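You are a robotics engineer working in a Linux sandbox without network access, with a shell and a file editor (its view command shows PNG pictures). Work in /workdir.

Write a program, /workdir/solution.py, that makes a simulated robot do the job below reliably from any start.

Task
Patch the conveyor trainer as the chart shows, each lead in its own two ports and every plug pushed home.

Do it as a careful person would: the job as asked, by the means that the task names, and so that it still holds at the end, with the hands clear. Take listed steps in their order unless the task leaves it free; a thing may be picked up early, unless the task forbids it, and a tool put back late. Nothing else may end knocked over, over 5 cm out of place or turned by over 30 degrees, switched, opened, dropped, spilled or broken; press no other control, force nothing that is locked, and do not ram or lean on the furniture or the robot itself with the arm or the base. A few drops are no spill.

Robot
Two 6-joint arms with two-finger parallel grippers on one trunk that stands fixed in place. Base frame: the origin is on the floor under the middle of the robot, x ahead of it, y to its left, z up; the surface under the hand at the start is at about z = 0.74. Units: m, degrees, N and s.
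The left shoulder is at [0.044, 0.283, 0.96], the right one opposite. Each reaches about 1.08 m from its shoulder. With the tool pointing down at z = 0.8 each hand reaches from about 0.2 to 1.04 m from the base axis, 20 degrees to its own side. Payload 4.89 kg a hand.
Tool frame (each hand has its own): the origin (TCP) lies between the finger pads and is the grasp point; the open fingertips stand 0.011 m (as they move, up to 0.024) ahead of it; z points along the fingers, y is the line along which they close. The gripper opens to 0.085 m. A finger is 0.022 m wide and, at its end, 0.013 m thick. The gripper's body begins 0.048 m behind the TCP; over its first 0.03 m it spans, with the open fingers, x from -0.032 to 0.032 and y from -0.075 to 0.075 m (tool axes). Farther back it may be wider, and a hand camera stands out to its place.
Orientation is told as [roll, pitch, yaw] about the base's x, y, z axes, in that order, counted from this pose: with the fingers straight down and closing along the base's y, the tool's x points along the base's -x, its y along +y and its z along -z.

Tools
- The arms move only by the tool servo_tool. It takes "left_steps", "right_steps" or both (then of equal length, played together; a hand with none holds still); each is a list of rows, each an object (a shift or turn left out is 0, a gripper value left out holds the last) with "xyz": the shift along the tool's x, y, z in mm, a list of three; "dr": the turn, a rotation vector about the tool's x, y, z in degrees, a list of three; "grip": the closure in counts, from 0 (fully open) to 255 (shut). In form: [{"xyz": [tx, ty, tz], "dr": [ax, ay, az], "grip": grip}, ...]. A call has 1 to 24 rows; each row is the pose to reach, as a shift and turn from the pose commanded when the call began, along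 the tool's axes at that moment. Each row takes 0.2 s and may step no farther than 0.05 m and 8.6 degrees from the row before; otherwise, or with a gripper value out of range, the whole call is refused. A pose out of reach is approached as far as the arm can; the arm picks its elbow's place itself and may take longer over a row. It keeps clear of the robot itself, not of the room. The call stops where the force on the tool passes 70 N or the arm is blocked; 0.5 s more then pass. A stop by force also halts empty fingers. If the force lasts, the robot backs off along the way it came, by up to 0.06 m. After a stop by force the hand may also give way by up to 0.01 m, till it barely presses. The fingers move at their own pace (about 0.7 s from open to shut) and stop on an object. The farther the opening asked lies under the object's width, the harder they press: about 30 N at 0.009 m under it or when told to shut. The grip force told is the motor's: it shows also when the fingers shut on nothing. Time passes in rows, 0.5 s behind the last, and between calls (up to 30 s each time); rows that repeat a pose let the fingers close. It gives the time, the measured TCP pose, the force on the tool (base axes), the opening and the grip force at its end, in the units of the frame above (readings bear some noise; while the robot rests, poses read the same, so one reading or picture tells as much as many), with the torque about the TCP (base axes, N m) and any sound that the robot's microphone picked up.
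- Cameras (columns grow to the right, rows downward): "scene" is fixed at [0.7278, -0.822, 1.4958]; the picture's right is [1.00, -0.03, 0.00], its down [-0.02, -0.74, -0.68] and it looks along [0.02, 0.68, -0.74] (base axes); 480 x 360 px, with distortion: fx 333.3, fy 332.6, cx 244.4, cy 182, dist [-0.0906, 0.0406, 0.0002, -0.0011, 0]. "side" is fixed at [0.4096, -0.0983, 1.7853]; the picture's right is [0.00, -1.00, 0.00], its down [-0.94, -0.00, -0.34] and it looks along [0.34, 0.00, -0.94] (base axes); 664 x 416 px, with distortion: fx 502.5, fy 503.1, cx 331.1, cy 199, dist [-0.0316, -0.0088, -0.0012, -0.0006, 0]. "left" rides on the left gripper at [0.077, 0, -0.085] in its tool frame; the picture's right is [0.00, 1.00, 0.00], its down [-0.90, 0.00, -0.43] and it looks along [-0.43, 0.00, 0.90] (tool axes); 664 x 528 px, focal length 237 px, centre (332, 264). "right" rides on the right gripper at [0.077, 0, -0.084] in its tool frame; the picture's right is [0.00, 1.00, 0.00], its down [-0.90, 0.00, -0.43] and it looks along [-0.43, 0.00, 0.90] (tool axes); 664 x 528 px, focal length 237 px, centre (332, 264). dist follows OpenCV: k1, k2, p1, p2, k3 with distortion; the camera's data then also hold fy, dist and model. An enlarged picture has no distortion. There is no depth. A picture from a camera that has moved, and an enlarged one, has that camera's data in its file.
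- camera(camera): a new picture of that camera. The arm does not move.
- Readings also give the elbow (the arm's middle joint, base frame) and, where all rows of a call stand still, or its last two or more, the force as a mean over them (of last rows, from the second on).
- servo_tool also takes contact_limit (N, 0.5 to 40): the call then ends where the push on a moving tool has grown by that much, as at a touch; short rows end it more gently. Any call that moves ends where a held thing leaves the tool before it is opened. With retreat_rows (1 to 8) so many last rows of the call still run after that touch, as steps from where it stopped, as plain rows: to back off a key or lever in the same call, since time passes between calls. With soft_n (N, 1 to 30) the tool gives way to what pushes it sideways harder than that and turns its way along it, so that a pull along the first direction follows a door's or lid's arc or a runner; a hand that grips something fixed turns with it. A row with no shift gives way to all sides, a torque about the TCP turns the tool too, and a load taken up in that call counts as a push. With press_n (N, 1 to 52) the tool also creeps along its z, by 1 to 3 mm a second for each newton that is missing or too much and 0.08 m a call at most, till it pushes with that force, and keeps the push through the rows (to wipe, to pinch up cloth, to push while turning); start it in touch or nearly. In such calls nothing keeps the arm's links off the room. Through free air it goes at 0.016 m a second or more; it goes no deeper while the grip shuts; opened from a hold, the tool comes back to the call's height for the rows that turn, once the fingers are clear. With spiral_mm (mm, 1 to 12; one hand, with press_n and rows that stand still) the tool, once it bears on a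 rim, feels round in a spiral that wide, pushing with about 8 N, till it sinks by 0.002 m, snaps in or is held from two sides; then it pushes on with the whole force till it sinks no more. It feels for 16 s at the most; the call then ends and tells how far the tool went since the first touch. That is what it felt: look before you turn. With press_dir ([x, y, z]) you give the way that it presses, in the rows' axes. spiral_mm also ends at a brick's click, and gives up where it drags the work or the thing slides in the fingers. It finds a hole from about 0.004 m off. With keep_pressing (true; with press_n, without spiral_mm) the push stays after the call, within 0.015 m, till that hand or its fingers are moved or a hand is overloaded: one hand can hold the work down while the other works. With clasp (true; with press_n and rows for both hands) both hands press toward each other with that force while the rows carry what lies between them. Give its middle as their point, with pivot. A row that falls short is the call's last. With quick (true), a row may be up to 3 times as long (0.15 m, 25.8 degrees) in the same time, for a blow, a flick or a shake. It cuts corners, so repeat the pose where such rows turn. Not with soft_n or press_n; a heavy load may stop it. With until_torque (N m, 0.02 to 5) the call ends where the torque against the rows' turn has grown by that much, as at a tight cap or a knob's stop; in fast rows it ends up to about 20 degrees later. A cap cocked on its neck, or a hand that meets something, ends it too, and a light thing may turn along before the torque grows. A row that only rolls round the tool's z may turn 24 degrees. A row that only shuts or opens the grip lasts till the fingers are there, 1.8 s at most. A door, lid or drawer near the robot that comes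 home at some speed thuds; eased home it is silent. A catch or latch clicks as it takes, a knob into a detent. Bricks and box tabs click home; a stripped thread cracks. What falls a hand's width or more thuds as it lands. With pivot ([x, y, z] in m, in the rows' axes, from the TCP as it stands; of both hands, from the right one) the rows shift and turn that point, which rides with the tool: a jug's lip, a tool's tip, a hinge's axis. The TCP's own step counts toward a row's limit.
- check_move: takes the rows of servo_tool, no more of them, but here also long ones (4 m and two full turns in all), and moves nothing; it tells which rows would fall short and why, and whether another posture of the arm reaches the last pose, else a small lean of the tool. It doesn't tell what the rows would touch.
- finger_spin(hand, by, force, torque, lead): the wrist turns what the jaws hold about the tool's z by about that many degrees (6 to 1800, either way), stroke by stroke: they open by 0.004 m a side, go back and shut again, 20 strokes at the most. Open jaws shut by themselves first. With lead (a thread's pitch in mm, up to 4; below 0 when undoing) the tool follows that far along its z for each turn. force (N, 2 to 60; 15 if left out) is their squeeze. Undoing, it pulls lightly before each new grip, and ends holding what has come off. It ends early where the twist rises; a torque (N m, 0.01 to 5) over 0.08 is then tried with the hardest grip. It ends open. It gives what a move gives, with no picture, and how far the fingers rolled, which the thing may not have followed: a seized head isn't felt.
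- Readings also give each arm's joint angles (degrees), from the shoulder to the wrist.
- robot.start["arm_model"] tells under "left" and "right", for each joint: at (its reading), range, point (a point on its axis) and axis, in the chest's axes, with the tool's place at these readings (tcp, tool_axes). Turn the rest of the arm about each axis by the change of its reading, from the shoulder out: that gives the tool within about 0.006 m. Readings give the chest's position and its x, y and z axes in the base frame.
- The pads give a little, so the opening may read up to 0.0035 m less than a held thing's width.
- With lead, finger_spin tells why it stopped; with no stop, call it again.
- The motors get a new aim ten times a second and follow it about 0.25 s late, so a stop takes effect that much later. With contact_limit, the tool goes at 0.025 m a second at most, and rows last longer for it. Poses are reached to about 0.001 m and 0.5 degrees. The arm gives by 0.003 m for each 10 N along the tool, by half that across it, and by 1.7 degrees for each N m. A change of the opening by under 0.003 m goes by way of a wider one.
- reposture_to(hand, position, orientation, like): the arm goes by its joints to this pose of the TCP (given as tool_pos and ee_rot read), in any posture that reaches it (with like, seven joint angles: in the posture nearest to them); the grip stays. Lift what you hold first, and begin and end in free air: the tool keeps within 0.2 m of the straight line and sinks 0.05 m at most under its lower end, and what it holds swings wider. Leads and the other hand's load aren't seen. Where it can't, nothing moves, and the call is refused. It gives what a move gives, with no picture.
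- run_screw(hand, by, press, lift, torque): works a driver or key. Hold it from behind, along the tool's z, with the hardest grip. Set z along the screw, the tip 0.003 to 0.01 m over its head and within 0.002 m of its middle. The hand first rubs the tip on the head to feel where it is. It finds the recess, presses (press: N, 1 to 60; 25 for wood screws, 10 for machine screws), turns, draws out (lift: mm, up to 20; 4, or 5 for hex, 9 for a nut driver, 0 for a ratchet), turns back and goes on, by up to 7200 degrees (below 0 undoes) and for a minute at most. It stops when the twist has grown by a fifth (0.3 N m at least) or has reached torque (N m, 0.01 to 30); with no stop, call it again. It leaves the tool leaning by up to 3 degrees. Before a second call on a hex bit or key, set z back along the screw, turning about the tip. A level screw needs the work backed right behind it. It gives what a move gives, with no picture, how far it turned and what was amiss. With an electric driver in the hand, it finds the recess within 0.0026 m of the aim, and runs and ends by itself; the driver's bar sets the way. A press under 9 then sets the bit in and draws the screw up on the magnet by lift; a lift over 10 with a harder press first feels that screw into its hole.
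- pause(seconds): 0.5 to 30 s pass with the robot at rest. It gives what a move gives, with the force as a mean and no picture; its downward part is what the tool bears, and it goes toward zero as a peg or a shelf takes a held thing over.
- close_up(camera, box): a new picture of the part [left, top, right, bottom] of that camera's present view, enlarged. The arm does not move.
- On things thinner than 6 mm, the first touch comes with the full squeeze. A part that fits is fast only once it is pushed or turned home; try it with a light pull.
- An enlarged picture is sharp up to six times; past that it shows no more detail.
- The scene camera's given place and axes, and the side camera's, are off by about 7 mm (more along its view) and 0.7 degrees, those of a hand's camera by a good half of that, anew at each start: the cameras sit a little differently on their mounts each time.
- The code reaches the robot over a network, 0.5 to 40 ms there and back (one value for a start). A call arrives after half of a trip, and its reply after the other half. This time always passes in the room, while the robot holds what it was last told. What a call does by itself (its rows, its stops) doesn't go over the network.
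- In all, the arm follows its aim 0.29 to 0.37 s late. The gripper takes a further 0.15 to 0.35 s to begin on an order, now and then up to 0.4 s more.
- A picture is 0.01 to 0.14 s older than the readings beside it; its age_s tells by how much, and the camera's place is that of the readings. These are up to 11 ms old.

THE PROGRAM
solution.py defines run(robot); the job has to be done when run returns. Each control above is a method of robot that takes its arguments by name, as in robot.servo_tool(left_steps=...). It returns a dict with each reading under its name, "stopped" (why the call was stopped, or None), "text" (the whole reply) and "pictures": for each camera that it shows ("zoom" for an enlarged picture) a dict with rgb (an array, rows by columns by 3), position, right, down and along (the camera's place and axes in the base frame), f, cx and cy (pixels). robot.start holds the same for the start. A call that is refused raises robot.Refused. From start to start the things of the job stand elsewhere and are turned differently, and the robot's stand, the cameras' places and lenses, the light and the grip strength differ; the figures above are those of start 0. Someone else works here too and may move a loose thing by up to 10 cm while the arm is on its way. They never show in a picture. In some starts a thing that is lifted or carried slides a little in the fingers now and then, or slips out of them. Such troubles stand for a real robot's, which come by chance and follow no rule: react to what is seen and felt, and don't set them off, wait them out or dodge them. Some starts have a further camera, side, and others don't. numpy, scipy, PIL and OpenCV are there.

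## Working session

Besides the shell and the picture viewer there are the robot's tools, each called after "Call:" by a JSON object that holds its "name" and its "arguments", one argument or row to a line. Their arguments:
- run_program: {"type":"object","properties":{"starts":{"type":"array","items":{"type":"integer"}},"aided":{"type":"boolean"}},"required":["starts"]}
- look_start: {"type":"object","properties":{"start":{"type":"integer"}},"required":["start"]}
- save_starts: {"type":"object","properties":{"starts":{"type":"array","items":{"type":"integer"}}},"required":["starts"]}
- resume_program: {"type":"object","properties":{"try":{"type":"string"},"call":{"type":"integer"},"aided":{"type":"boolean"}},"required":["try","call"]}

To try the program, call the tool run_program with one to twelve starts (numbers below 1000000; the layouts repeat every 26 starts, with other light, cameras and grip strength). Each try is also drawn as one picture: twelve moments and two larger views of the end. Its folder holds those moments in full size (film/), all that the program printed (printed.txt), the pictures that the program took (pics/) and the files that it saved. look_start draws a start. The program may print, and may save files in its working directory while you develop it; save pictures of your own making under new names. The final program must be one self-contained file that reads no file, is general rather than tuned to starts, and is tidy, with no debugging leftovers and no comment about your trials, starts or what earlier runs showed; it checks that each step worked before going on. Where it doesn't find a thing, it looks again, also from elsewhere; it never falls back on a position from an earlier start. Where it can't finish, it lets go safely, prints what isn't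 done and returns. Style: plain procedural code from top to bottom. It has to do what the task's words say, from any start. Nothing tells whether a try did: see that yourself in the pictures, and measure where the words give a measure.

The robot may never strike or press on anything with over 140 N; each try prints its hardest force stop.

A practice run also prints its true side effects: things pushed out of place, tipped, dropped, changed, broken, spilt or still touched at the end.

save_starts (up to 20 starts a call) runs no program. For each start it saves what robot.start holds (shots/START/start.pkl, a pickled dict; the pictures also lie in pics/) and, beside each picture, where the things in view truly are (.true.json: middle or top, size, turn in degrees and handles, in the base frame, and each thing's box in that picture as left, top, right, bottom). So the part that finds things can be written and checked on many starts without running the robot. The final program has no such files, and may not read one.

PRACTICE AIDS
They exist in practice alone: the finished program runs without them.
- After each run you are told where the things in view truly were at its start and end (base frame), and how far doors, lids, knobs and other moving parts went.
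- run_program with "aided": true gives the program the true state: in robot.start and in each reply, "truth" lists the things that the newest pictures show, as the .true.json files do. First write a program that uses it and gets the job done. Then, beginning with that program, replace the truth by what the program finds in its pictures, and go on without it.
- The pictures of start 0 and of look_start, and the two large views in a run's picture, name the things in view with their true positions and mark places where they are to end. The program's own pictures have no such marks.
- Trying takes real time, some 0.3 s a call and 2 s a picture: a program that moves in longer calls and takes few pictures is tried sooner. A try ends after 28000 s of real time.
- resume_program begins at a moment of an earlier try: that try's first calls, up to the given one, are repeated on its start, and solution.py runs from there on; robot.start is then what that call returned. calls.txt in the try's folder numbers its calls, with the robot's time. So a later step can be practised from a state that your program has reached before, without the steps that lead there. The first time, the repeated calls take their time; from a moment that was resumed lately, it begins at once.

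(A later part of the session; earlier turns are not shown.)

Call:
{"name": "run_program", "arguments": {
  "starts": [26,27,29,31,32,34,35,39,44,47,49,51],
  "aided": true
}}

```text
start 26: the program ran to its end; ended at 37 s after 23 calls; force stops 0; side effects: none; picture: runs/014_start26/film.png
truly, at the start (base frame, m): yellow lead middle [0.688, 0.159, 0.743]; yellow plug middle [0.69, 0.307, 0.746], turned 180.0 degrees; yellow plug middle [0.686, 0.01, 0.746], turned 180.0 degrees; blue lead middle [0.705, -0.358, 0.743]; blue plug middle [0.708, -0.21, 0.746], turned 179.0 degrees; blue plug middle [0.702, -0.507, 0.746], turned 179.0 degrees; green lead middle [0.724, 0.075, 0.743]; green plug middle [0.717, 0.223, 0.746], turned -176.0 degrees; green plug middle [0.732, -0.074, 0.746], turned -176.0 degrees; red lead middle [0.744, -0.29, 0.743]; red plug middle [0.729, -0.143, 0.746], turned -174.0 degrees; red plug middle [0.758, -0.438, 0.746], turned -174.0 degrees; white lead middle [0.821, 0.151, 0.743]; white plug middle [0.872, 0.291, 0.746], turned 161.0 degrees; white plug middle [0.772, 0.011, 0.746], turned 161.0 degrees
truly, at the end (base frame, m): yellow lead middle [0.688, 0.159, 0.743]; yellow plug middle [0.69, 0.307, 0.746], turned 180.0 degrees; yellow plug middle [0.686, 0.01, 0.746], turned 180.0 degrees; blue lead middle [0.705, -0.358, 0.743]; blue plug middle [0.708, -0.21, 0.746], turned 179.0 degrees; blue plug middle [0.702, -0.507, 0.746], turned 179.0 degrees; green lead middle [0.724, 0.075, 0.743]; green plug middle [0.717, 0.223, 0.746], turned -176.0 degrees; green plug middle [0.732, -0.074, 0.746], turned -176.0 degrees; red lead middle [0.744, -0.29, 0.743]; red plug middle [0.729, -0.143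, 0.746], turned -174.0 degrees; red plug middle [0.758, -0.438, 0.746], turned -174.0 degrees; white lead middle [0.821, 0.151, 0.743]; white plug middle [0.872, 0.291, 0.746], turned 161.0 degrees; white plug middle [0.772, 0.011, 0.746], turned 161.0 degrees; patch chart middle [1.14, -0.159, 0.873], turned -83.0 degrees
adjust 0.04 [10, 8, 10, 10, 10, 10, 10, 9] [ 0.8903 -0.0995  0.7768] 0.02 {'left': array([-6.6, -0.8,  5.8, -3.8, -0.6,  4.7]), 'right': array([-1.1, -2.2, -1. ,  2.1,  2.1, -3. ])}
right 0.07026250376354493 (array([ 0.9114, -0.0994,  1.1438]), 180, 40) None
[{'name': 'patch chart', 'centre': [1.14, -0.159, 0.873], 'size': [0.42, 0.193, 0.265], 'yaw': -83.0, 'tilt': 0, 'foot_top_z': [0.74, 1.005]}]
seated 0 real 37 cpu 8

start 27: the program ran to its end; ended at 39 s after 23 calls; force stops 0; side effects: none; picture: runs/014_start27/film.png
truly, at the start (base frame, m): yellow lead middle [0.633, 0.137, 0.743]; yellow plug middle [0.645, 0.285, 0.746], turned 175.0 degrees; yellow plug middle [0.62, -0.011, 0.746], turned 175.0 degrees; blue lead middle [0.611, -0.256, 0.743]; blue plug middle [0.604, -0.107, 0.746], turned -177.0 degrees; blue plug middle [0.617, -0.404, 0.746], turned -177.0 degrees; green lead middle [0.65, 0.068, 0.743]; green plug middle [0.652, 0.217, 0.746], turned 180.0 degrees; green plug middle [0.648, -0.08, 0.746], turned 180.0 degrees; red lead middle [0.748, -0.312, 0.743]; red plug middle [0.701, -0.172, 0.746], turned -161.0 degrees; red plug middle [0.796, -0.453, 0.746], turned -161.0 degrees; white lead middle [0.698, 0.196, 0.743]; white plug middle [0.68, 0.344, 0.746], turned -172.0 degrees; white plug middle [0.717, 0.049, 0.746], turned -172.0 degrees
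truly, at the end (base frame, m): yellow lead middle [0.633, 0.137, 0.743]; yellow plug middle [0.645, 0.285, 0.746], turned 175.0 degrees; yellow plug middle [0.62, -0.011, 0.746], turned 175.0 degrees; blue lead middle [0.611, -0.256, 0.743]; blue plug middle [0.604, -0.107, 0.746], turned -177.0 degrees; blue plug middle [0.617, -0.404, 0.746], turned -177.0 degrees; green lead middle [0.65, 0.068, 0.743]; green plug middle [0.652, 0.217, 0.746], turned 180.0 degrees; green plug middle [0.648, -0.08, 0.746], turned 180.0 degrees; red lead middle [0.748, -0.312, 0.743]; red plug middle [0.701, -0.172, 0.746], turned -161.0 degrees; red plug middle [0.796, -0.453, 0.746], turned -161.0 degrees; white lead middle [0.698, 0.196, 0.743]; white plug middle [0.68, 0.344, 0.746], turned -172.0 degrees; white plug middle [0.717, 0.049, 0.746], turned -172.0 degrees; patch chart middle [1.085, 0.026, 0.873], turned -81.0 degrees
adjust 0.041 [10, 8, 9, 10, 10, 10, 10, 9] [ 0.8397 -0.0502  0.7773] 359.98 {'left': array([-2.3, -0.5,  5.5,  5.6,  4.6, -2.6]), 'right': array([ -1.2,   2.5,  -3.8, -11.5,   1.4,  -1.4])}
right 0.09112171070150143 (array([ 0.8608, -0.0503,  1.1443]), 180, 40) None
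[{'name': 'patch chart', 'centre': [1.085, 0.026, 0.873], 'size': [0.42, 0.193, 0.265], 'yaw': -81.0, 'tilt': 0, 'foot_top_z': [0.74, 1.005]}]
seated 0 real 39 cpu 8

start 29: the program ran to its end; ended at 39 s after 23 calls; force stops 0; side effects: none; picture: runs/014_start29/film.png
truly, at the start (base frame, m): yellow lead middle [0.686, 0.284, 0.743]; yellow plug middle [0.691, 0.433, 0.746], turned 178.0 degrees; yellow plug middle [0.68, 0.136, 0.746], turned 178.0 degrees; blue lead middle [0.683, -0.164, 0.743]; blue plug middle [0.67, -0.016, 0.746], turned -174.0 degrees; blue plug middle [0.696, -0.312, 0.746], turned -174.0 degrees; green lead middle [0.73, 0.305, 0.743]; green plug middle [0.734, 0.453, 0.746], turned 179.0 degrees; green plug middle [0.725, 0.156, 0.746], turned 179.0 degrees; red lead middle [0.809, -0.132, 0.743]; red plug middle [0.787, 0.015, 0.746], turned -171.0 degrees; red plug middle [0.831, -0.279, 0.746], turned -171.0 degrees; white lead middle [0.829, 0.261, 0.744]; white plug middle [0.89, 0.395, 0.746], turned 156.0 degrees; white plug middle [0.775, 0.124, 0.746], turned -15.0 degrees
truly, at the end (base frame, m): yellow lead middle [0.686, 0.284, 0.743]; yellow plug middle [0.691, 0.433, 0.746], turned 178.0 degrees; yellow plug middle [0.68, 0.136, 0.746], turned 178.0 degrees; blue lead middle [0.683, -0.164, 0.743]; blue plug middle [0.67, -0.016, 0.746], turned -174.0 degrees; blue plug middle [0.696, -0.312, 0.746], turned -174.0 degrees; green lead middle [0.73, 0.305, 0.743]; green plug middle [0.734, 0.453, 0.746], turned 179.0 degrees; green plug middle [0.725, 0.156, 0.746], turned 179.0 degrees; red lead middle [0.809, -0.132, 0.743]; red plug middle [0.787, 0.015, 0.746], turned -171.0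 degrees; red plug middle [0.831, -0.279, 0.746], turned -171.0 degrees; white lead middle [0.829, 0.261, 0.744]; white plug middle [0.89, 0.395, 0.746], turned 156.0 degrees; white plug middle [0.775, 0.124, 0.746], turned -15.0 degrees; patch chart middle [1.174, 0.112, 0.873], turned -95.0 degrees
adjust 0.038 [10, 9, 10, 10, 10, 10, 10, 8] [0.8901 0.0998 0.7763] 0.0 {'left': array([ 0.1, -0.7, -1.4,  3. , -5.1, -3.7]), 'right': array([-0.3,  0.1, -2.4, -6.4,  8.5, -6. ])}
   [21 t=38.7] ['right hand out of reach, approached as far as the arm can: row 11 (row 11: joint 3 at its end (1 is at the shoulder); short by 0.007 m and 3.0 degrees']
right -0.023892108971476533 (array([0.9112, 0.0998, 1.1434]), 180, 40) None
[{'name': 'patch chart', 'centre': [1.174, 0.112, 0.873], 'size': [0.42, 0.193, 0.265], 'yaw': -95.0, 'tilt': 0, 'foot_top_z': [0.74, 1.005]}]
seated 0 real 39 cpu 8

start 31: the program ran to its end; ended at 37 s after 23 calls; force stops 0; side effects: none; picture: runs/014_start31/film.png
truly, at the start (base frame, m): yellow lead middle [0.654, 0.175, 0.743]; yellow plug middle [0.649, 0.324, 0.746], turned -178.0 degrees; yellow plug middle [0.659, 0.027, 0.746], turned -178.0 degrees; blue lead middle [0.73, -0.386, 0.744]; blue plug middle [0.756, -0.24, 0.746], turned -97.0 degrees; blue plug middle [0.704, -0.533, 0.746], turned 175.0 degrees; green lead middle [0.692, -0.011, 0.743]; green plug middle [0.729, 0.133, 0.746], turned 169.0 degrees; green plug middle [0.644, -0.151, 0.746], turned 159.0 degrees; red lead middle [0.73, -0.265, 0.743]; red plug middle [0.7, -0.121, 0.746], turned -172.0 degrees; red plug middle [0.756, -0.41, 0.746], turned -174.0 degrees; white lead middle [0.753, 0.121, 0.743]; white plug middle [0.773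, 0.268, 0.746], turned 173.0 degrees; white plug middle [0.732, -0.026, 0.746], turned 172.0 degrees
truly, at the end (base frame, m): yellow lead middle [0.654, 0.175, 0.743]; yellow plug middle [0.649, 0.324, 0.746], turned -178.0 degrees; yellow plug middle [0.659, 0.027, 0.746], turned -178.0 degrees; blue lead middle [0.73, -0.386, 0.744]; blue plug middle [0.756, -0.24, 0.746], turned -97.0 degrees; blue plug middle [0.704, -0.533, 0.746], turned 175.0 degrees; green lead middle [0.692, -0.011, 0.743]; green plug middle [0.729, 0.133, 0.746], turned 169.0 degrees; green plug middle [0.644, -0.151, 0.746], turned 159.0 degrees; red lead middle [0.73, -0.265, 0.743]; red plug middle [0.7, -0.121, 0.746], turned -172.0 degrees; red plug middle [0.756, -0.41, 0.746], turned -174.0 degrees; white lead middle [0.753, 0.121, 0.743]; white plug middle [0.773, 0.268, 0.746], turned 173.0 degrees; white plug middle [0.732, -0.026, 0.746], turned 172.0 degrees; patch chart middle [1.095, -0.047, 0.873], turned -100.0 degrees
adjust 0.038 [10, 8, 10, 10, 10, 10, 10, 9] [ 0.84   -0.1005  0.7755] 359.94 {'left': array([-2.7, -0.4, -1. ,  1.1,  2.5,  2.8]), 'right': array([ 3.7,  0.9, -2.5, -2.3, -1.4, -2.5])}
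right 0.11321799241907626 (array([ 0.8611, -0.1008,  1.1425]), 180, 40) None
[{'name': 'patch chart', 'centre': [1.095, -0.047, 0.873], 'size': [0.42, 0.193, 0.265], 'yaw': -100.0, 'tilt': 0, 'foot_top_z': [0.74, 1.005]}]
seated 0 real 36 cpu 7

start 32: the program ran to its end; ended at 36 s after 23 calls; force stops 0; side effects: none; picture: runs/014_start32/film.png
truly, at the start (base frame, m): yellow lead middle [0.662, 0.116, 0.743]; yellow plug middle [0.659, 0.264, 0.746], turned -178.0 degrees; yellow plug middle [0.665, -0.033, 0.746], turned -178.0 degrees; blue lead middle [0.692, -0.264, 0.743]; blue plug middle [0.678, -0.116, 0.746], turned -175.0 degrees; blue plug middle [0.705, -0.412, 0.746], turned -174.0 degrees; green lead middle [0.729, 0.082, 0.743]; green plug middle [0.738, 0.23, 0.746], turned 177.0 degrees; green plug middle [0.719, -0.066, 0.746], turned 177.0 degrees; red lead middle [0.804, -0.371, 0.743]; red plug middle [0.777, -0.225, 0.746], turned -169.0 degrees; red plug middle [0.83, -0.518, 0.746], turned -169.0 degrees; white lead middle [0.765, 0.157, 0.743]; white plug middle [0.742, 0.304, 0.746], turned -171.0 degrees; white plug middle [0.787, 0.011, 0.746], turned -171.0 degrees
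truly, at the end (base frame, m): yellow lead middle [0.662, 0.116, 0.743]; yellow plug middle [0.659, 0.264, 0.746], turned -178.0 degrees; yellow plug middle [0.665, -0.033, 0.746], turned -178.0 degrees; blue lead middle [0.692, -0.264, 0.743]; blue plug middle [0.678, -0.116, 0.746], turned -175.0 degrees; blue plug middle [0.705, -0.412, 0.746], turned -174.0 degrees; green lead middle [0.729, 0.082, 0.743]; green plug middle [0.738, 0.23, 0.746], turned 177.0 degrees; green plug middle [0.719, -0.066, 0.746], turned 177.0 degrees; red lead middle [0.804, -0.371, 0.743]; red plug middle [0.777, -0.225, 0.746], turned -169.0 degrees; red plug middle [0.83, -0.518, 0.746], turned -169.0 degrees; white lead middle [0.765, 0.157, 0.743]; white plug middle [0.742, 0.304, 0.746], turned -171.0 degrees; white plug middle [0.787, 0.011, 0.746], turned -171.0 degrees; patch chart middle [1.193, -0.195, 0.873], turned -86.0 degrees
adjust 0.047 [10, 9, 9, 10, 10, 10, 10, 9] [ 0.8904 -0.1004  0.7763] 359.9 {'left': array([ 1.5, -3.3, -0.9,  0.7,  1.7,  1. ]), 'right': array([-1.1,  0.3, -2.7, -4.6, -0.8, -8.8])}
right 0.07090187045277985 (array([ 0.9115, -0.1008,  1.1433]), 180, 40) None
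[{'name': 'patch chart', 'centre': [1.193, -0.195, 0.873], 'size': [0.42, 0.193, 0.265], 'yaw': -86.0, 'tilt': 0, 'foot_top_z': [0.74, 1.005]}]
seated 0 real 39 cpu 7

start 34: the program ran to its end; ended at 37 s after 23 calls; force stops 0; side effects: none; picture: runs/014_start34/film.png
truly, at the start (base frame, m): yellow lead middle [0.711, 0.287, 0.743]; yellow plug middle [0.706, 0.435, 0.746], turned 180.0 degrees; yellow plug middle [0.703, 0.14, 0.747], turned -165.0 degrees; blue lead middle [0.644, -0.179, 0.743]; blue plug middle [0.634, -0.031, 0.746], turned -176.0 degrees; blue plug middle [0.653, -0.327, 0.746], turned -176.0 degrees; green lead middle [0.731, 0.186, 0.746]; green plug middle [0.786, 0.323, 0.746], turned 164.0 degrees; green plug middle [0.66, 0.055, 0.746], turned -35.0 degrees; red lead middle [0.731, -0.209, 0.743]; red plug middle [0.741, -0.061, 0.746], turned 176.0 degrees; red plug middle [0.721, -0.357, 0.746], turned 177.0 degrees; white lead middle [0.715, 0.171, 0.744]; white plug middle [0.72, 0.319, 0.747], turned -92.0 degrees; white plug middle [0.711, 0.022, 0.746], turned 177.0 degrees
truly, at the end (base frame, m): yellow lead middle [0.711, 0.287, 0.743]; yellow plug middle [0.706, 0.435, 0.746], turned 180.0 degrees; yellow plug middle [0.703, 0.14, 0.747], turned -165.0 degrees; blue lead middle [0.644, -0.179, 0.743]; blue plug middle [0.634, -0.031, 0.746], turned -176.0 degrees; blue plug middle [0.653, -0.327, 0.746], turned -176.0 degrees; green lead middle [0.731, 0.186, 0.746]; green plug middle [0.786, 0.323, 0.746], turned 164.0 degrees; green plug middle [0.66, 0.055, 0.746], turned -35.0 degrees; red lead middle [0.731, -0.209, 0.743]; red plug middle [0.741, -0.061, 0.746], turned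 176.0 degrees; red plug middle [0.721, -0.357, 0.746], turned 177.0 degrees; white lead middle [0.715, 0.171, 0.744]; white plug middle [0.72, 0.319, 0.747], turned -92.0 degrees; white plug middle [0.711, 0.022, 0.746], turned 177.0 degrees; patch chart middle [1.152, 0.08, 0.873], turned -93.0 degrees
adjust 0.04 [10, 9, 10, 10, 10, 10, 10, 9] [0.8398 0.0003 0.7763] 359.95 {'left': array([ 4.7,  0.8, -2. , -2.7, -1.3, -1.7]), 'right': array([ 0.5, -3.4, -0.9, -2.8,  2. , -4.1])}
right 0.06749225521331048 (array([0.8609, 0.0001, 1.1433]), 180, 40) None
[{'name': 'patch chart', 'centre': [1.152, 0.08, 0.873], 'size': [0.42, 0.193, 0.265], 'yaw': -93.0, 'tilt': 0, 'foot_top_z': [0.74, 1.005]}]
seated 0 real 40 cpu 8

start 35: the program ran to its end; ended at 37 s after 23 calls; force stops 0; side effects: none; picture: runs/014_start35/film.png
truly, at the start (base frame, m): yellow lead middle [0.639, 0.256, 0.743]; yellow plug middle [0.634, 0.405, 0.746], turned -178.0 degrees; yellow plug middle [0.644, 0.108, 0.746], turned -178.0 degrees; blue lead middle [0.73, -0.174, 0.743]; blue plug middle [0.725, -0.026, 0.746], turned -178.0 degrees; blue plug middle [0.734, -0.323, 0.746], turned -178.0 degrees; green lead middle [0.662, 0.175, 0.743]; green plug middle [0.67, 0.323, 0.746], turned 178.0 degrees; green plug middle [0.654, 0.027, 0.746], turned 178.0 degrees; red lead middle [0.617, -0.111, 0.743]; red plug middle [0.621, 0.038, 0.746], turned 179.0 degrees; red plug middle [0.613, -0.259, 0.746], turned 179.0 degrees; white lead middle [0.71, 0.257, 0.743]; white plug middle [0.689, 0.404, 0.746], turned -171.0 degrees; white plug middle [0.732, 0.111, 0.746], turned -171.0 degrees
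truly, at the end (base frame, m): yellow lead middle [0.639, 0.256, 0.743]; yellow plug middle [0.634, 0.405, 0.746], turned -178.0 degrees; yellow plug middle [0.644, 0.108, 0.746], turned -178.0 degrees; blue lead middle [0.73, -0.174, 0.743]; blue plug middle [0.725, -0.026, 0.746], turned -178.0 degrees; blue plug middle [0.734, -0.323, 0.746], turned -178.0 degrees; green lead middle [0.662, 0.175, 0.743]; green plug middle [0.67, 0.323, 0.746], turned 178.0 degrees; green plug middle [0.654, 0.027, 0.746], turned 178.0 degrees; red lead middle [0.617, -0.111, 0.743]; red plug middle [0.621, 0.038, 0.746], turned 179.0 degrees; red plug middle [0.613, -0.259, 0.746], turned 179.0 degrees; white lead middle [0.71, 0.257, 0.743]; white plug middle [0.689, 0.404, 0.746], turned -171.0 degrees; white plug middle [0.732, 0.111, 0.746], turned -171.0 degrees; patch chart middle [1.085, -0.005, 0.873], turned -98.0 degrees
adjust 0.035 [10, 8, 10, 10, 10, 10, 9, 9] [0.8395 0.0002 0.7758] 0.02 {'left': array([-1.2,  5.1,  3. ,  0.9,  0.4, -1.8]), 'right': array([-6.7, -1.6,  3.5, -1.5, -5.6, -3.7])}
right 0.06779899012739876 (array([0.8606, 0.0002, 1.1428]), 180, 40) None
[{'name': 'patch chart', 'centre': [1.085, -0.005, 0.873], 'size': [0.42, 0.193, 0.265], 'yaw': -98.0, 'tilt': 0, 'foot_top_z': [0.74, 1.005]}]
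seated 0 real 38 cpu 7

start 39: the program ran to its end; ended at 36 s after 23 calls; force stops 0; side effects: none; picture: runs/014_start39/film.png
truly, at the start (base frame, m): yellow lead middle [0.618, 0.262, 0.743]; yellow plug middle [0.617, 0.41, 0.746], turned -179.0 degrees; yellow plug middle [0.619, 0.113, 0.746], turned -179.0 degrees; blue lead middle [0.634, -0.102, 0.743]; blue plug middle [0.636, 0.047, 0.746], turned 180.0 degrees; blue plug middle [0.633, -0.25, 0.746], turned 180.0 degrees; green lead middle [0.651, 0.33, 0.743]; green plug middle [0.653, 0.479, 0.746], turned 180.0 degrees; green plug middle [0.649, 0.182, 0.746], turned 180.0 degrees; red lead middle [0.736, -0.155, 0.743]; red plug middle [0.706, -0.01, 0.746], turned -168.0 degrees; red plug middle [0.766, -0.301, 0.746], turned -168.0 degrees; white lead middle [0.72, 0.218, 0.743]; white plug middle [0.751, 0.363, 0.746], turned 169.0 degrees; white plug middle [0.689, 0.072, 0.746], turned 169.0 degrees
truly, at the end (base frame, m): yellow lead middle [0.618, 0.262, 0.743]; yellow plug middle [0.617, 0.41, 0.746], turned -179.0 degrees; yellow plug middle [0.619, 0.113, 0.746], turned -179.0 degrees; blue lead middle [0.634, -0.102, 0.743]; blue plug middle [0.636, 0.047, 0.746], turned 180.0 degrees; blue plug middle [0.633, -0.25, 0.746], turned 180.0 degrees; green lead middle [0.651, 0.33, 0.743]; green plug middle [0.653, 0.479, 0.746], turned 180.0 degrees; green plug middle [0.649, 0.182, 0.746], turned 180.0 degrees; red lead middle [0.736, -0.155, 0.743]; red plug middle [0.706, -0.01, 0.746], turned -168.0 degrees; red plug middle [0.766, -0.301, 0.746], turned -168.0 degrees; white lead middle [0.72, 0.218, 0.743]; white plug middle [0.751, 0.363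, 0.746], turned 169.0 degrees; white plug middle [0.689, 0.072, 0.746], turned 169.0 degrees; patch chart middle [1.132, 0.206, 0.873], turned -97.0 degrees
adjust 0.044 [10, 9, 10, 10, 10, 10, 10, 8] [0.8402 0.1003 0.7762] 359.89 {'left': array([-6.6, -1.5,  7.2, -1.2,  4.5, -2.1]), 'right': array([-3.1,  2.2,  6.1,  3.3, -0.1,  5. ])}
right 0.013322506817417867 (array([0.8613, 0.0998, 1.1432]), 180, 40) None
[{'name': 'patch chart', 'centre': [1.132, 0.206, 0.873], 'size': [0.42, 0.193, 0.265], 'yaw': -97.0, 'tilt': 0, 'foot_top_z': [0.74, 1.005]}]
seated 0 real 34 cpu 7

start 44: the program ran to its end; ended at 36 s after 23 calls; force stops 0; side effects: none; picture: runs/014_start44/film.png
truly, at the start (base frame, m): yellow lead middle [0.634, 0.175, 0.743]; yellow plug middle [0.642, 0.323, 0.746], turned 177.0 degrees; yellow plug middle [0.626, 0.026, 0.746], turned 177.0 degrees; blue lead middle [0.657, -0.176, 0.743]; blue plug middle [0.662, -0.027, 0.746], turned 179.0 degrees; blue plug middle [0.653, -0.324, 0.746], turned 179.0 degrees; green lead middle [0.731, 0.277, 0.744]; green plug middle [0.769, 0.42, 0.746], turned 164.0 degrees; green plug middle [0.694, 0.133, 0.746], turned 176.0 degrees; red lead middle [0.722, -0.163, 0.743]; red plug middle [0.714, -0.015, 0.746], turned -176.0 degrees; red plug middle [0.731, -0.312, 0.746], turned -176.0 degrees; white lead middle [0.733, 0.15, 0.743]; white plug middle [0.72, 0.298, 0.746], turned 177.0 degrees; white plug middle [0.745, 0.002, 0.746], turned -175.0 degrees
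truly, at the end (base frame, m): yellow lead middle [0.634, 0.175, 0.743]; yellow plug middle [0.642, 0.323, 0.746], turned 177.0 degrees; yellow plug middle [0.626, 0.026, 0.746], turned 177.0 degrees; blue lead middle [0.657, -0.176, 0.743]; blue plug middle [0.662, -0.027, 0.746], turned 179.0 degrees; blue plug middle [0.653, -0.324, 0.746], turned 179.0 degrees; green lead middle [0.731, 0.277, 0.744]; green plug middle [0.769, 0.42, 0.746], turned 164.0 degrees; green plug middle [0.694, 0.133, 0.746], turned 176.0 degrees; red lead middle [0.722, -0.163, 0.743]; red plug middle [0.714, -0.015, 0.746], turned -176.0 degrees; red plug middle [0.731, -0.312, 0.746], turned -176.0 degrees; white lead middle [0.733, 0.15, 0.743]; white plug middle [0.72, 0.298, 0.746], turned 177.0 degrees; white plug middle [0.745, 0.002, 0.746], turned -175.0 degrees; patch chart middle [1.098, 0.062, 0.873], turned -81.0 degrees
adjust 0.039 [10, 8, 10, 10, 10, 10, 10, 9] [0.84   0.0005 0.7748] 359.98 {'left': array([-3.4, -0.1, -1.7, -4.5,  2.6, -2.2]), 'right': array([-0.5,  1.7,  2.4, -4.4,  5.5,  2. ])}
right 0.067753700098664 (array([0.8611, 0.0004, 1.1419]), 180, 40) None
[{'name': 'patch chart', 'centre': [1.098, 0.062, 0.873], 'size': [0.42, 0.193, 0.265], 'yaw': -81.0, 'tilt': 0, 'foot_top_z': [0.74, 1.005]}]
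seated 0 real 36 cpu 7

start 47: the program ran to its end; ended at 39 s after 23 calls; force stops 0; side effects: none; picture: runs/014_start47/film.png
truly, at the start (base frame, m): yellow lead middle [0.639, 0.1, 0.743]; yellow plug middle [0.639, 0.249, 0.746], turned -180.0 degrees; yellow plug middle [0.639, -0.048, 0.746], turned -180.0 degrees; blue lead middle [0.738, -0.285, 0.744]; blue plug middle [0.738, -0.137, 0.746], turned -175.0 degrees; blue plug middle [0.708, -0.429, 0.746], turned -111.0 degrees; green lead middle [0.681, 0.095, 0.743]; green plug middle [0.69, 0.243, 0.746], turned 177.0 degrees; green plug middle [0.672, -0.053, 0.746], turned 177.0 degrees; red lead middle [0.714, -0.329, 0.743]; red plug middle [0.675, -0.189, 0.746], turned -170.0 degrees; red plug middle [0.771, -0.466, 0.746], turned -156.0 degrees; white lead middle [0.762, 0.141, 0.743]; white plug middle [0.797, 0.285, 0.746], turned 167.0 degrees; white plug middle [0.727, -0.004, 0.746], turned 167.0 degrees
truly, at the end (base frame, m): yellow lead middle [0.639, 0.1, 0.743]; yellow plug middle [0.639, 0.249, 0.746], turned -180.0 degrees; yellow plug middle [0.639, -0.048, 0.746], turned -180.0 degrees; blue lead middle [0.738, -0.285, 0.744]; blue plug middle [0.738, -0.137, 0.746], turned -175.0 degrees; blue plug middle [0.708, -0.429, 0.746], turned -111.0 degrees; green lead middle [0.681, 0.095, 0.743]; green plug middle [0.69, 0.243, 0.746], turned 177.0 degrees; green plug middle [0.672, -0.053, 0.746], turned 177.0 degrees; red lead middle [0.714, -0.329, 0.743]; red plug middle [0.675, -0.189, 0.746], turned -170.0 degrees; red plug middle [0.771, -0.466, 0.746], turned -156.0 degrees; white lead middle [0.762, 0.141, 0.743]; white plug middle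 [0.797, 0.285, 0.746], turned 167.0 degrees; white plug middle [0.727, -0.004, 0.746], turned 167.0 degrees; patch chart middle [1.113, -0.093, 0.873], turned -80.0 degrees
adjust 0.045 [10, 8, 9, 10, 10, 10, 10, 9] [ 0.8396 -0.1003  0.7767] 0.16 {'left': array([-0.9, -1.3,  2.6,  0.7, -1.3, -5.7]), 'right': array([ 0.1,  0.7, -0.9, -1.9, -1.5, -2.4])}
right 0.11253362932125388 (array([ 0.8607, -0.0996,  1.1438]), 180, 40) None
[{'name': 'patch chart', 'centre': [1.113, -0.093, 0.873], 'size': [0.42, 0.193, 0.265], 'yaw': -80.0, 'tilt': 0, 'foot_top_z': [0.74, 1.005]}]
seated 0 real 42 cpu 7

start 49: the program ran to its end; ended at 35 s after 23 calls; force stops 0; side effects: none; picture: runs/014_start49/film.png
truly, at the start (base frame, m): yellow lead middle [0.625, 0.171, 0.743]; yellow plug middle [0.634, 0.319, 0.746], turned 177.0 degrees; yellow plug middle [0.615, 0.022, 0.746], turned 177.0 degrees; blue lead middle [0.666, -0.281, 0.743]; blue plug middle [0.623, -0.139, 0.746], turned -163.0 degrees; blue plug middle [0.709, -0.423, 0.746], turned -163.0 degrees; green lead middle [0.666, 0.241, 0.743]; green plug middle [0.648, 0.388, 0.746], turned -172.0 degrees; green plug middle [0.685, 0.094, 0.746], turned -172.0 degrees; red lead middle [0.718, -0.244, 0.743]; red plug middle [0.668, -0.104, 0.746], turned -160.0 degrees; red plug middle [0.767, -0.384, 0.746], turned -160.0 degrees; white lead middle [0.737, 0.168, 0.743]; white plug middle [0.751, 0.316, 0.746], turned 175.0 degrees; white plug middle [0.723, 0.02, 0.746], turned 175.0 degrees
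truly, at the end (base frame, m): yellow lead middle [0.625, 0.171, 0.743]; yellow plug middle [0.634, 0.319, 0.746], turned 177.0 degrees; yellow plug middle [0.615, 0.022, 0.746], turned 177.0 degrees; blue lead middle [0.666, -0.281, 0.743]; blue plug middle [0.623, -0.139, 0.746], turned -163.0 degrees; blue plug middle [0.709, -0.423, 0.746], turned -163.0 degrees; green lead middle [0.666, 0.241, 0.743]; green plug middle [0.648, 0.388, 0.746], turned -172.0 degrees; green plug middle [0.685, 0.094, 0.746], turned -172.0 degrees; red lead middle [0.718, -0.244, 0.743]; red plug middle [0.668, -0.104, 0.746], turned -160.0 degrees; red plug middle [0.767, -0.384, 0.746], turned -160.0 degrees; white lead middle [0.737, 0.168, 0.743]; white plug middle [0.751, 0.316, 0.746], turned 175.0 degrees; white plug middle [0.723, 0.02, 0.746], turned 175.0 degrees; patch chart middle [1.064, -0.135, 0.873], turned -103.0 degrees
adjust 0.037 [10, 9, 10, 10, 10, 10, 10, 9] [ 0.8403 -0.0002  0.7763] 0.05 {'left': array([-1.7, -3.3, -2.8, -8.7,  3.1,  2.1]), 'right': array([-0.2, -1.9,  1.7, -4.7, -5.3, -0.9])}
right 0.0670664461970828 (array([0.8614, 0.0001, 1.1433]), 180, 40) None
[{'name': 'patch chart', 'centre': [1.064, -0.135, 0.873], 'size': [0.42, 0.193, 0.265], 'yaw': -103.0, 'tilt': 0, 'foot_top_z': [0.74, 1.005]}]
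seated 0 real 36 cpu 7

start 51: the program ran to its end; ended at 38 s after 23 calls; force stops 0; side effects: none; picture: runs/014_start51/film.png
truly, at the start (base frame, m): yellow lead middle [0.616, 0.269, 0.743]; yellow plug middle [0.61, 0.418, 0.746], turned -178.0 degrees; yellow plug middle [0.621, 0.121, 0.746], turned -178.0 degrees; blue lead middle [0.754, -0.26, 0.743]; blue plug middle [0.724, -0.115, 0.746], turned -168.0 degrees; blue plug middle [0.783, -0.406, 0.746], turned -168.0 degrees; green lead middle [0.733, 0.177, 0.743]; green plug middle [0.73, 0.326, 0.746], turned -178.0 degrees; green plug middle [0.735, 0.029, 0.746], turned -178.0 degrees; red lead middle [0.664, -0.143, 0.743]; red plug middle [0.618, -0.002, 0.746], turned -162.0 degrees; red plug middle [0.71, -0.284, 0.746], turned -162.0 degrees; white lead middle [0.755, 0.314, 0.743]; white plug middle [0.792, 0.458, 0.746], turned 166.0 degrees; white plug middle [0.72, 0.169, 0.746], turned -104.0 degrees
truly, at the end (base frame, m): yellow lead middle [0.616, 0.269, 0.743]; yellow plug middle [0.61, 0.418, 0.746], turned -178.0 degrees; yellow plug middle [0.621, 0.121, 0.746], turned -178.0 degrees; blue lead middle [0.754, -0.26, 0.743]; blue plug middle [0.724, -0.115, 0.746], turned -168.0 degrees; blue plug middle [0.783, -0.406, 0.746], turned -168.0 degrees; green lead middle [0.733, 0.177, 0.743]; green plug middle [0.73, 0.326, 0.746], turned -178.0 degrees; green plug middle [0.735, 0.029, 0.746], turned -178.0 degrees; red lead middle [0.664, -0.143, 0.743]; red plug middle [0.618, -0.002, 0.746], turned -162.0 degrees; red plug middle [0.71, -0.284, 0.746], turned -162.0 degrees; white lead middle [0.755, 0.314, 0.743]; white plug middle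 [0.792, 0.458, 0.746], turned 166.0 degrees; white plug middle [0.72, 0.169, 0.746], turned -104.0 degrees; patch chart middle [1.137, 0.083, 0.873], turned -97.0 degrees
adjust 0.035 [10, 9, 10, 10, 10, 10, 9, 9] [0.8397 0.0503 0.7762] 359.88 {'left': array([-0.9,  3.4, -3.1, -4.7, -2.1,  3.6]), 'right': array([ 0.4,  1. ,  4. ,  1.2, -3.6, -0.1])}
right 0.04173299194112423 (array([0.8608, 0.0498, 1.1432]), 180, 40) None
[{'name': 'patch chart', 'centre': [1.137, 0.083, 0.873], 'size': [0.42, 0.193, 0.265], 'yaw': -97.0, 'tilt': 0, 'foot_top_z': [0.74, 1.005]}]
seated 0 real 43 cpu 7
```

```bash
cd /workdir; for d in runs/014*; do echo $d; cut -c1-260 $d/printed.txt; done
```

```text
runs/014_start26
adjust 0.04 [10, 8, 10, 10, 10, 10, 10, 9] [ 0.8903 -0.0995  0.7768] 0.02 {'left': array([-6.6, -0.8,  5.8, -3.8, -0.6,  4.7]), 'right': array([-1.1, -2.2, -1. ,  2.1,  2.1, -3. ])}
right 0.07026250376354493 (array([ 0.9114, -0.0994,  1.1438]), 180, 40) None
[{'name': 'patch chart', 'centre': [1.14, -0.159, 0.873], 'size': [0.42, 0.193, 0.265], 'yaw': -83.0, 'tilt': 0, 'foot_top_z': [0.74, 1.005]}]
seated 0 real 37 cpu 8
runs/014_start27
adjust 0.041 [10, 8, 9, 10, 10, 10, 10, 9] [ 0.8397 -0.0502  0.7773] 359.98 {'left': array([-2.3, -0.5,  5.5,  5.6,  4.6, -2.6]), 'right': array([ -1.2,   2.5,  -3.8, -11.5,   1.4,  -1.4])}
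right 0.09112171070150143 (array([ 0.8608, -0.0503,  1.1443]), 180, 40) None
[{'name': 'patch chart', 'centre': [1.085, 0.026, 0.873], 'size': [0.42, 0.193, 0.265], 'yaw': -81.0, 'tilt': 0, 'foot_top_z': [0.74, 1.005]}]
seated 0 real 39 cpu 8
runs/014_start29
adjust 0.038 [10, 9, 10, 10, 10, 10, 10, 8] [0.8901 0.0998 0.7763] 0.0 {'left': array([ 0.1, -0.7, -1.4,  3. , -5.1, -3.7]), 'right': array([-0.3,  0.1, -2.4, -6.4,  8.5, -6. ])}
   [21 t=38.7] ['right hand out of reach, approached as far as the arm can: row 11 (row 11: joint 3 at its end (1 is at the shoulder); short by 0.007 m and 3.0 degrees']
right -0.023892108971476533 (array([0.9112, 0.0998, 1.1434]), 180, 40) None
[{'name': 'patch chart', 'centre': [1.174, 0.112, 0.873], 'size': [0.42, 0.193, 0.265], 'yaw': -95.0, 'tilt': 0, 'foot_top_z': [0.74, 1.005]}]
seated 0 real 39 cpu 8
runs/014_start31
adjust 0.038 [10, 8, 10, 10, 10, 10, 10, 9] [ 0.84   -0.1005  0.7755] 359.94 {'left': array([-2.7, -0.4, -1. ,  1.1,  2.5,  2.8]), 'right': array([ 3.7,  0.9, -2.5, -2.3, -1.4, -2.5])}
right 0.11321799241907626 (array([ 0.8611, -0.1008,  1.1425]), 180, 40) None
[{'name': 'patch chart', 'centre': [1.095, -0.047, 0.873], 'size': [0.42, 0.193, 0.265], 'yaw': -100.0, 'tilt': 0, 'foot_top_z': [0.74, 1.005]}]
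seated 0 real 36 cpu 7
runs/014_start32
adjust 0.047 [10, 9, 9, 10, 10, 10, 10, 9] [ 0.8904 -0.1004  0.7763] 359.9 {'left': array([ 1.5, -3.3, -0.9,  0.7,  1.7,  1. ]), 'right': array([-1.1,  0.3, -2.7, -4.6, -0.8, -8.8])}
right 0.07090187045277985 (array([ 0.9115, -0.1008,  1.1433]), 180, 40) None
[{'name': 'patch chart', 'centre': [1.193, -0.195, 0.873], 'size': [0.42, 0.193, 0.265], 'yaw': -86.0, 'tilt': 0, 'foot_top_z': [0.74, 1.005]}]
seated 0 real 39 cpu 7
runs/014_start34
adjust 0.04 [10, 9, 10, 10, 10, 10, 10, 9] [0.8398 0.0003 0.7763] 359.95 {'left': array([ 4.7,  0.8, -2. , -2.7, -1.3, -1.7]), 'right': array([ 0.5, -3.4, -0.9, -2.8,  2. , -4.1])}
right 0.06749225521331048 (array([0.8609, 0.0001, 1.1433]), 180, 40) None
[{'name': 'patch chart', 'centre': [1.152, 0.08, 0.873], 'size': [0.42, 0.193, 0.265], 'yaw': -93.0, 'tilt': 0, 'foot_top_z': [0.74, 1.005]}]
seated 0 real 40 cpu 8
runs/014_start35
adjust 0.035 [10, 8, 10, 10, 10, 10, 9, 9] [0.8395 0.0002 0.7758] 0.02 {'left': array([-1.2,  5.1,  3. ,  0.9,  0.4, -1.8]), 'right': array([-6.7, -1.6,  3.5, -1.5, -5.6, -3.7])}
right 0.06779899012739876 (array([0.8606, 0.0002, 1.1428]), 180, 40) None
[{'name': 'patch chart', 'centre': [1.085, -0.005, 0.873], 'size': [0.42, 0.193, 0.265], 'yaw': -98.0, 'tilt': 0, 'foot_top_z': [0.74, 1.005]}]
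seated 0 real 38 cpu 7
runs/014_start39
adjust 0.044 [10, 9, 10, 10, 10, 10, 10, 8] [0.8402 0.1003 0.7762] 359.89 {'left': array([-6.6, -1.5,  7.2, -1.2,  4.5, -2.1]), 'right': array([-3.1,  2.2,  6.1,  3.3, -0.1,  5. ])}
right 0.013322506817417867 (array([0.8613, 0.0998, 1.1432]), 180, 40) None
[{'name': 'patch chart', 'centre': [1.132, 0.206, 0.873], 'size': [0.42, 0.193, 0.265], 'yaw': -97.0, 'tilt': 0, 'foot_top_z': [0.74, 1.005]}]
seated 0 real 34 cpu 7
runs/014_start44
adjust 0.039 [10, 8, 10, 10, 10, 10, 10, 9] [0.84   0.0005 0.7748] 359.98 {'left': array([-3.4, -0.1, -1.7, -4.5,  2.6, -2.2]), 'right': array([-0.5,  1.7,  2.4, -4.4,  5.5,  2. ])}
right 0.067753700098664 (array([0.8611, 0.0004, 1.1419]), 180, 40) None
[{'name': 'patch chart', 'centre': [1.098, 0.062, 0.873], 'size': [0.42, 0.193, 0.265], 'yaw': -81.0, 'tilt': 0, 'foot_top_z': [0.74, 1.005]}]
seated 0 real 36 cpu 7
runs/014_start47
adjust 0.045 [10, 8, 9, 10, 10, 10, 10, 9] [ 0.8396 -0.1003  0.7767] 0.16 {'left': array([-0.9, -1.3,  2.6,  0.7, -1.3, -5.7]), 'right': array([ 0.1,  0.7, -0.9, -1.9, -1.5, -2.4])}
right 0.11253362932125388 (array([ 0.8607, -0.0996,  1.1438]), 180, 40) None
[{'name': 'patch chart', 'centre': [1.113, -0.093, 0.873], 'size': [0.42, 0.193, 0.265], 'yaw': -80.0, 'tilt': 0, 'foot_top_z': [0.74, 1.005]}]
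seated 0 real 42 cpu 7
runs/014_start49
adjust 0.037 [10, 9, 10, 10, 10, 10, 10, 9] [ 0.8403 -0.0002  0.7763] 0.05 {'left': array([-1.7, -3.3, -2.8, -8.7,  3.1,  2.1]), 'right': array([-0.2, -1.9,  1.7, -4.7, -5.3, -0.9])}
right 0.0670664461970828 (array([0.8614, 0.0001, 1.1433]), 180, 40) None
[{'name': 'patch chart', 'centre': [1.064, -0.135, 0.873], 'size': [0.42, 0.193, 0.265], 'yaw': -103.0, 'tilt': 0, 'foot_top_z': [0.74, 1.005]}]
seated 0 real 36 cpu 7
runs/014_start51
adjust 0.035 [10, 9, 10, 10, 10, 10, 9, 9] [0.8397 0.0503 0.7762] 359.88 {'left': array([-0.9,  3.4, -3.1, -4.7, -2.1,  3.6]), 'right': array([ 0.4,  1. ,  4. ,  1.2, -3.6, -0.1])}
right 0.04173299194112423 (array([0.8608, 0.0498, 1.1432]), 180, 40) None
[{'name': 'patch chart', 'centre': [1.137, 0.083, 0.873], 'size': [0.42, 0.193, 0.265], 'yaw': -97.0, 'tilt': 0, 'foot_top_z': [0.74, 1.005]}]
seated 0 real 43 cpu 7
```

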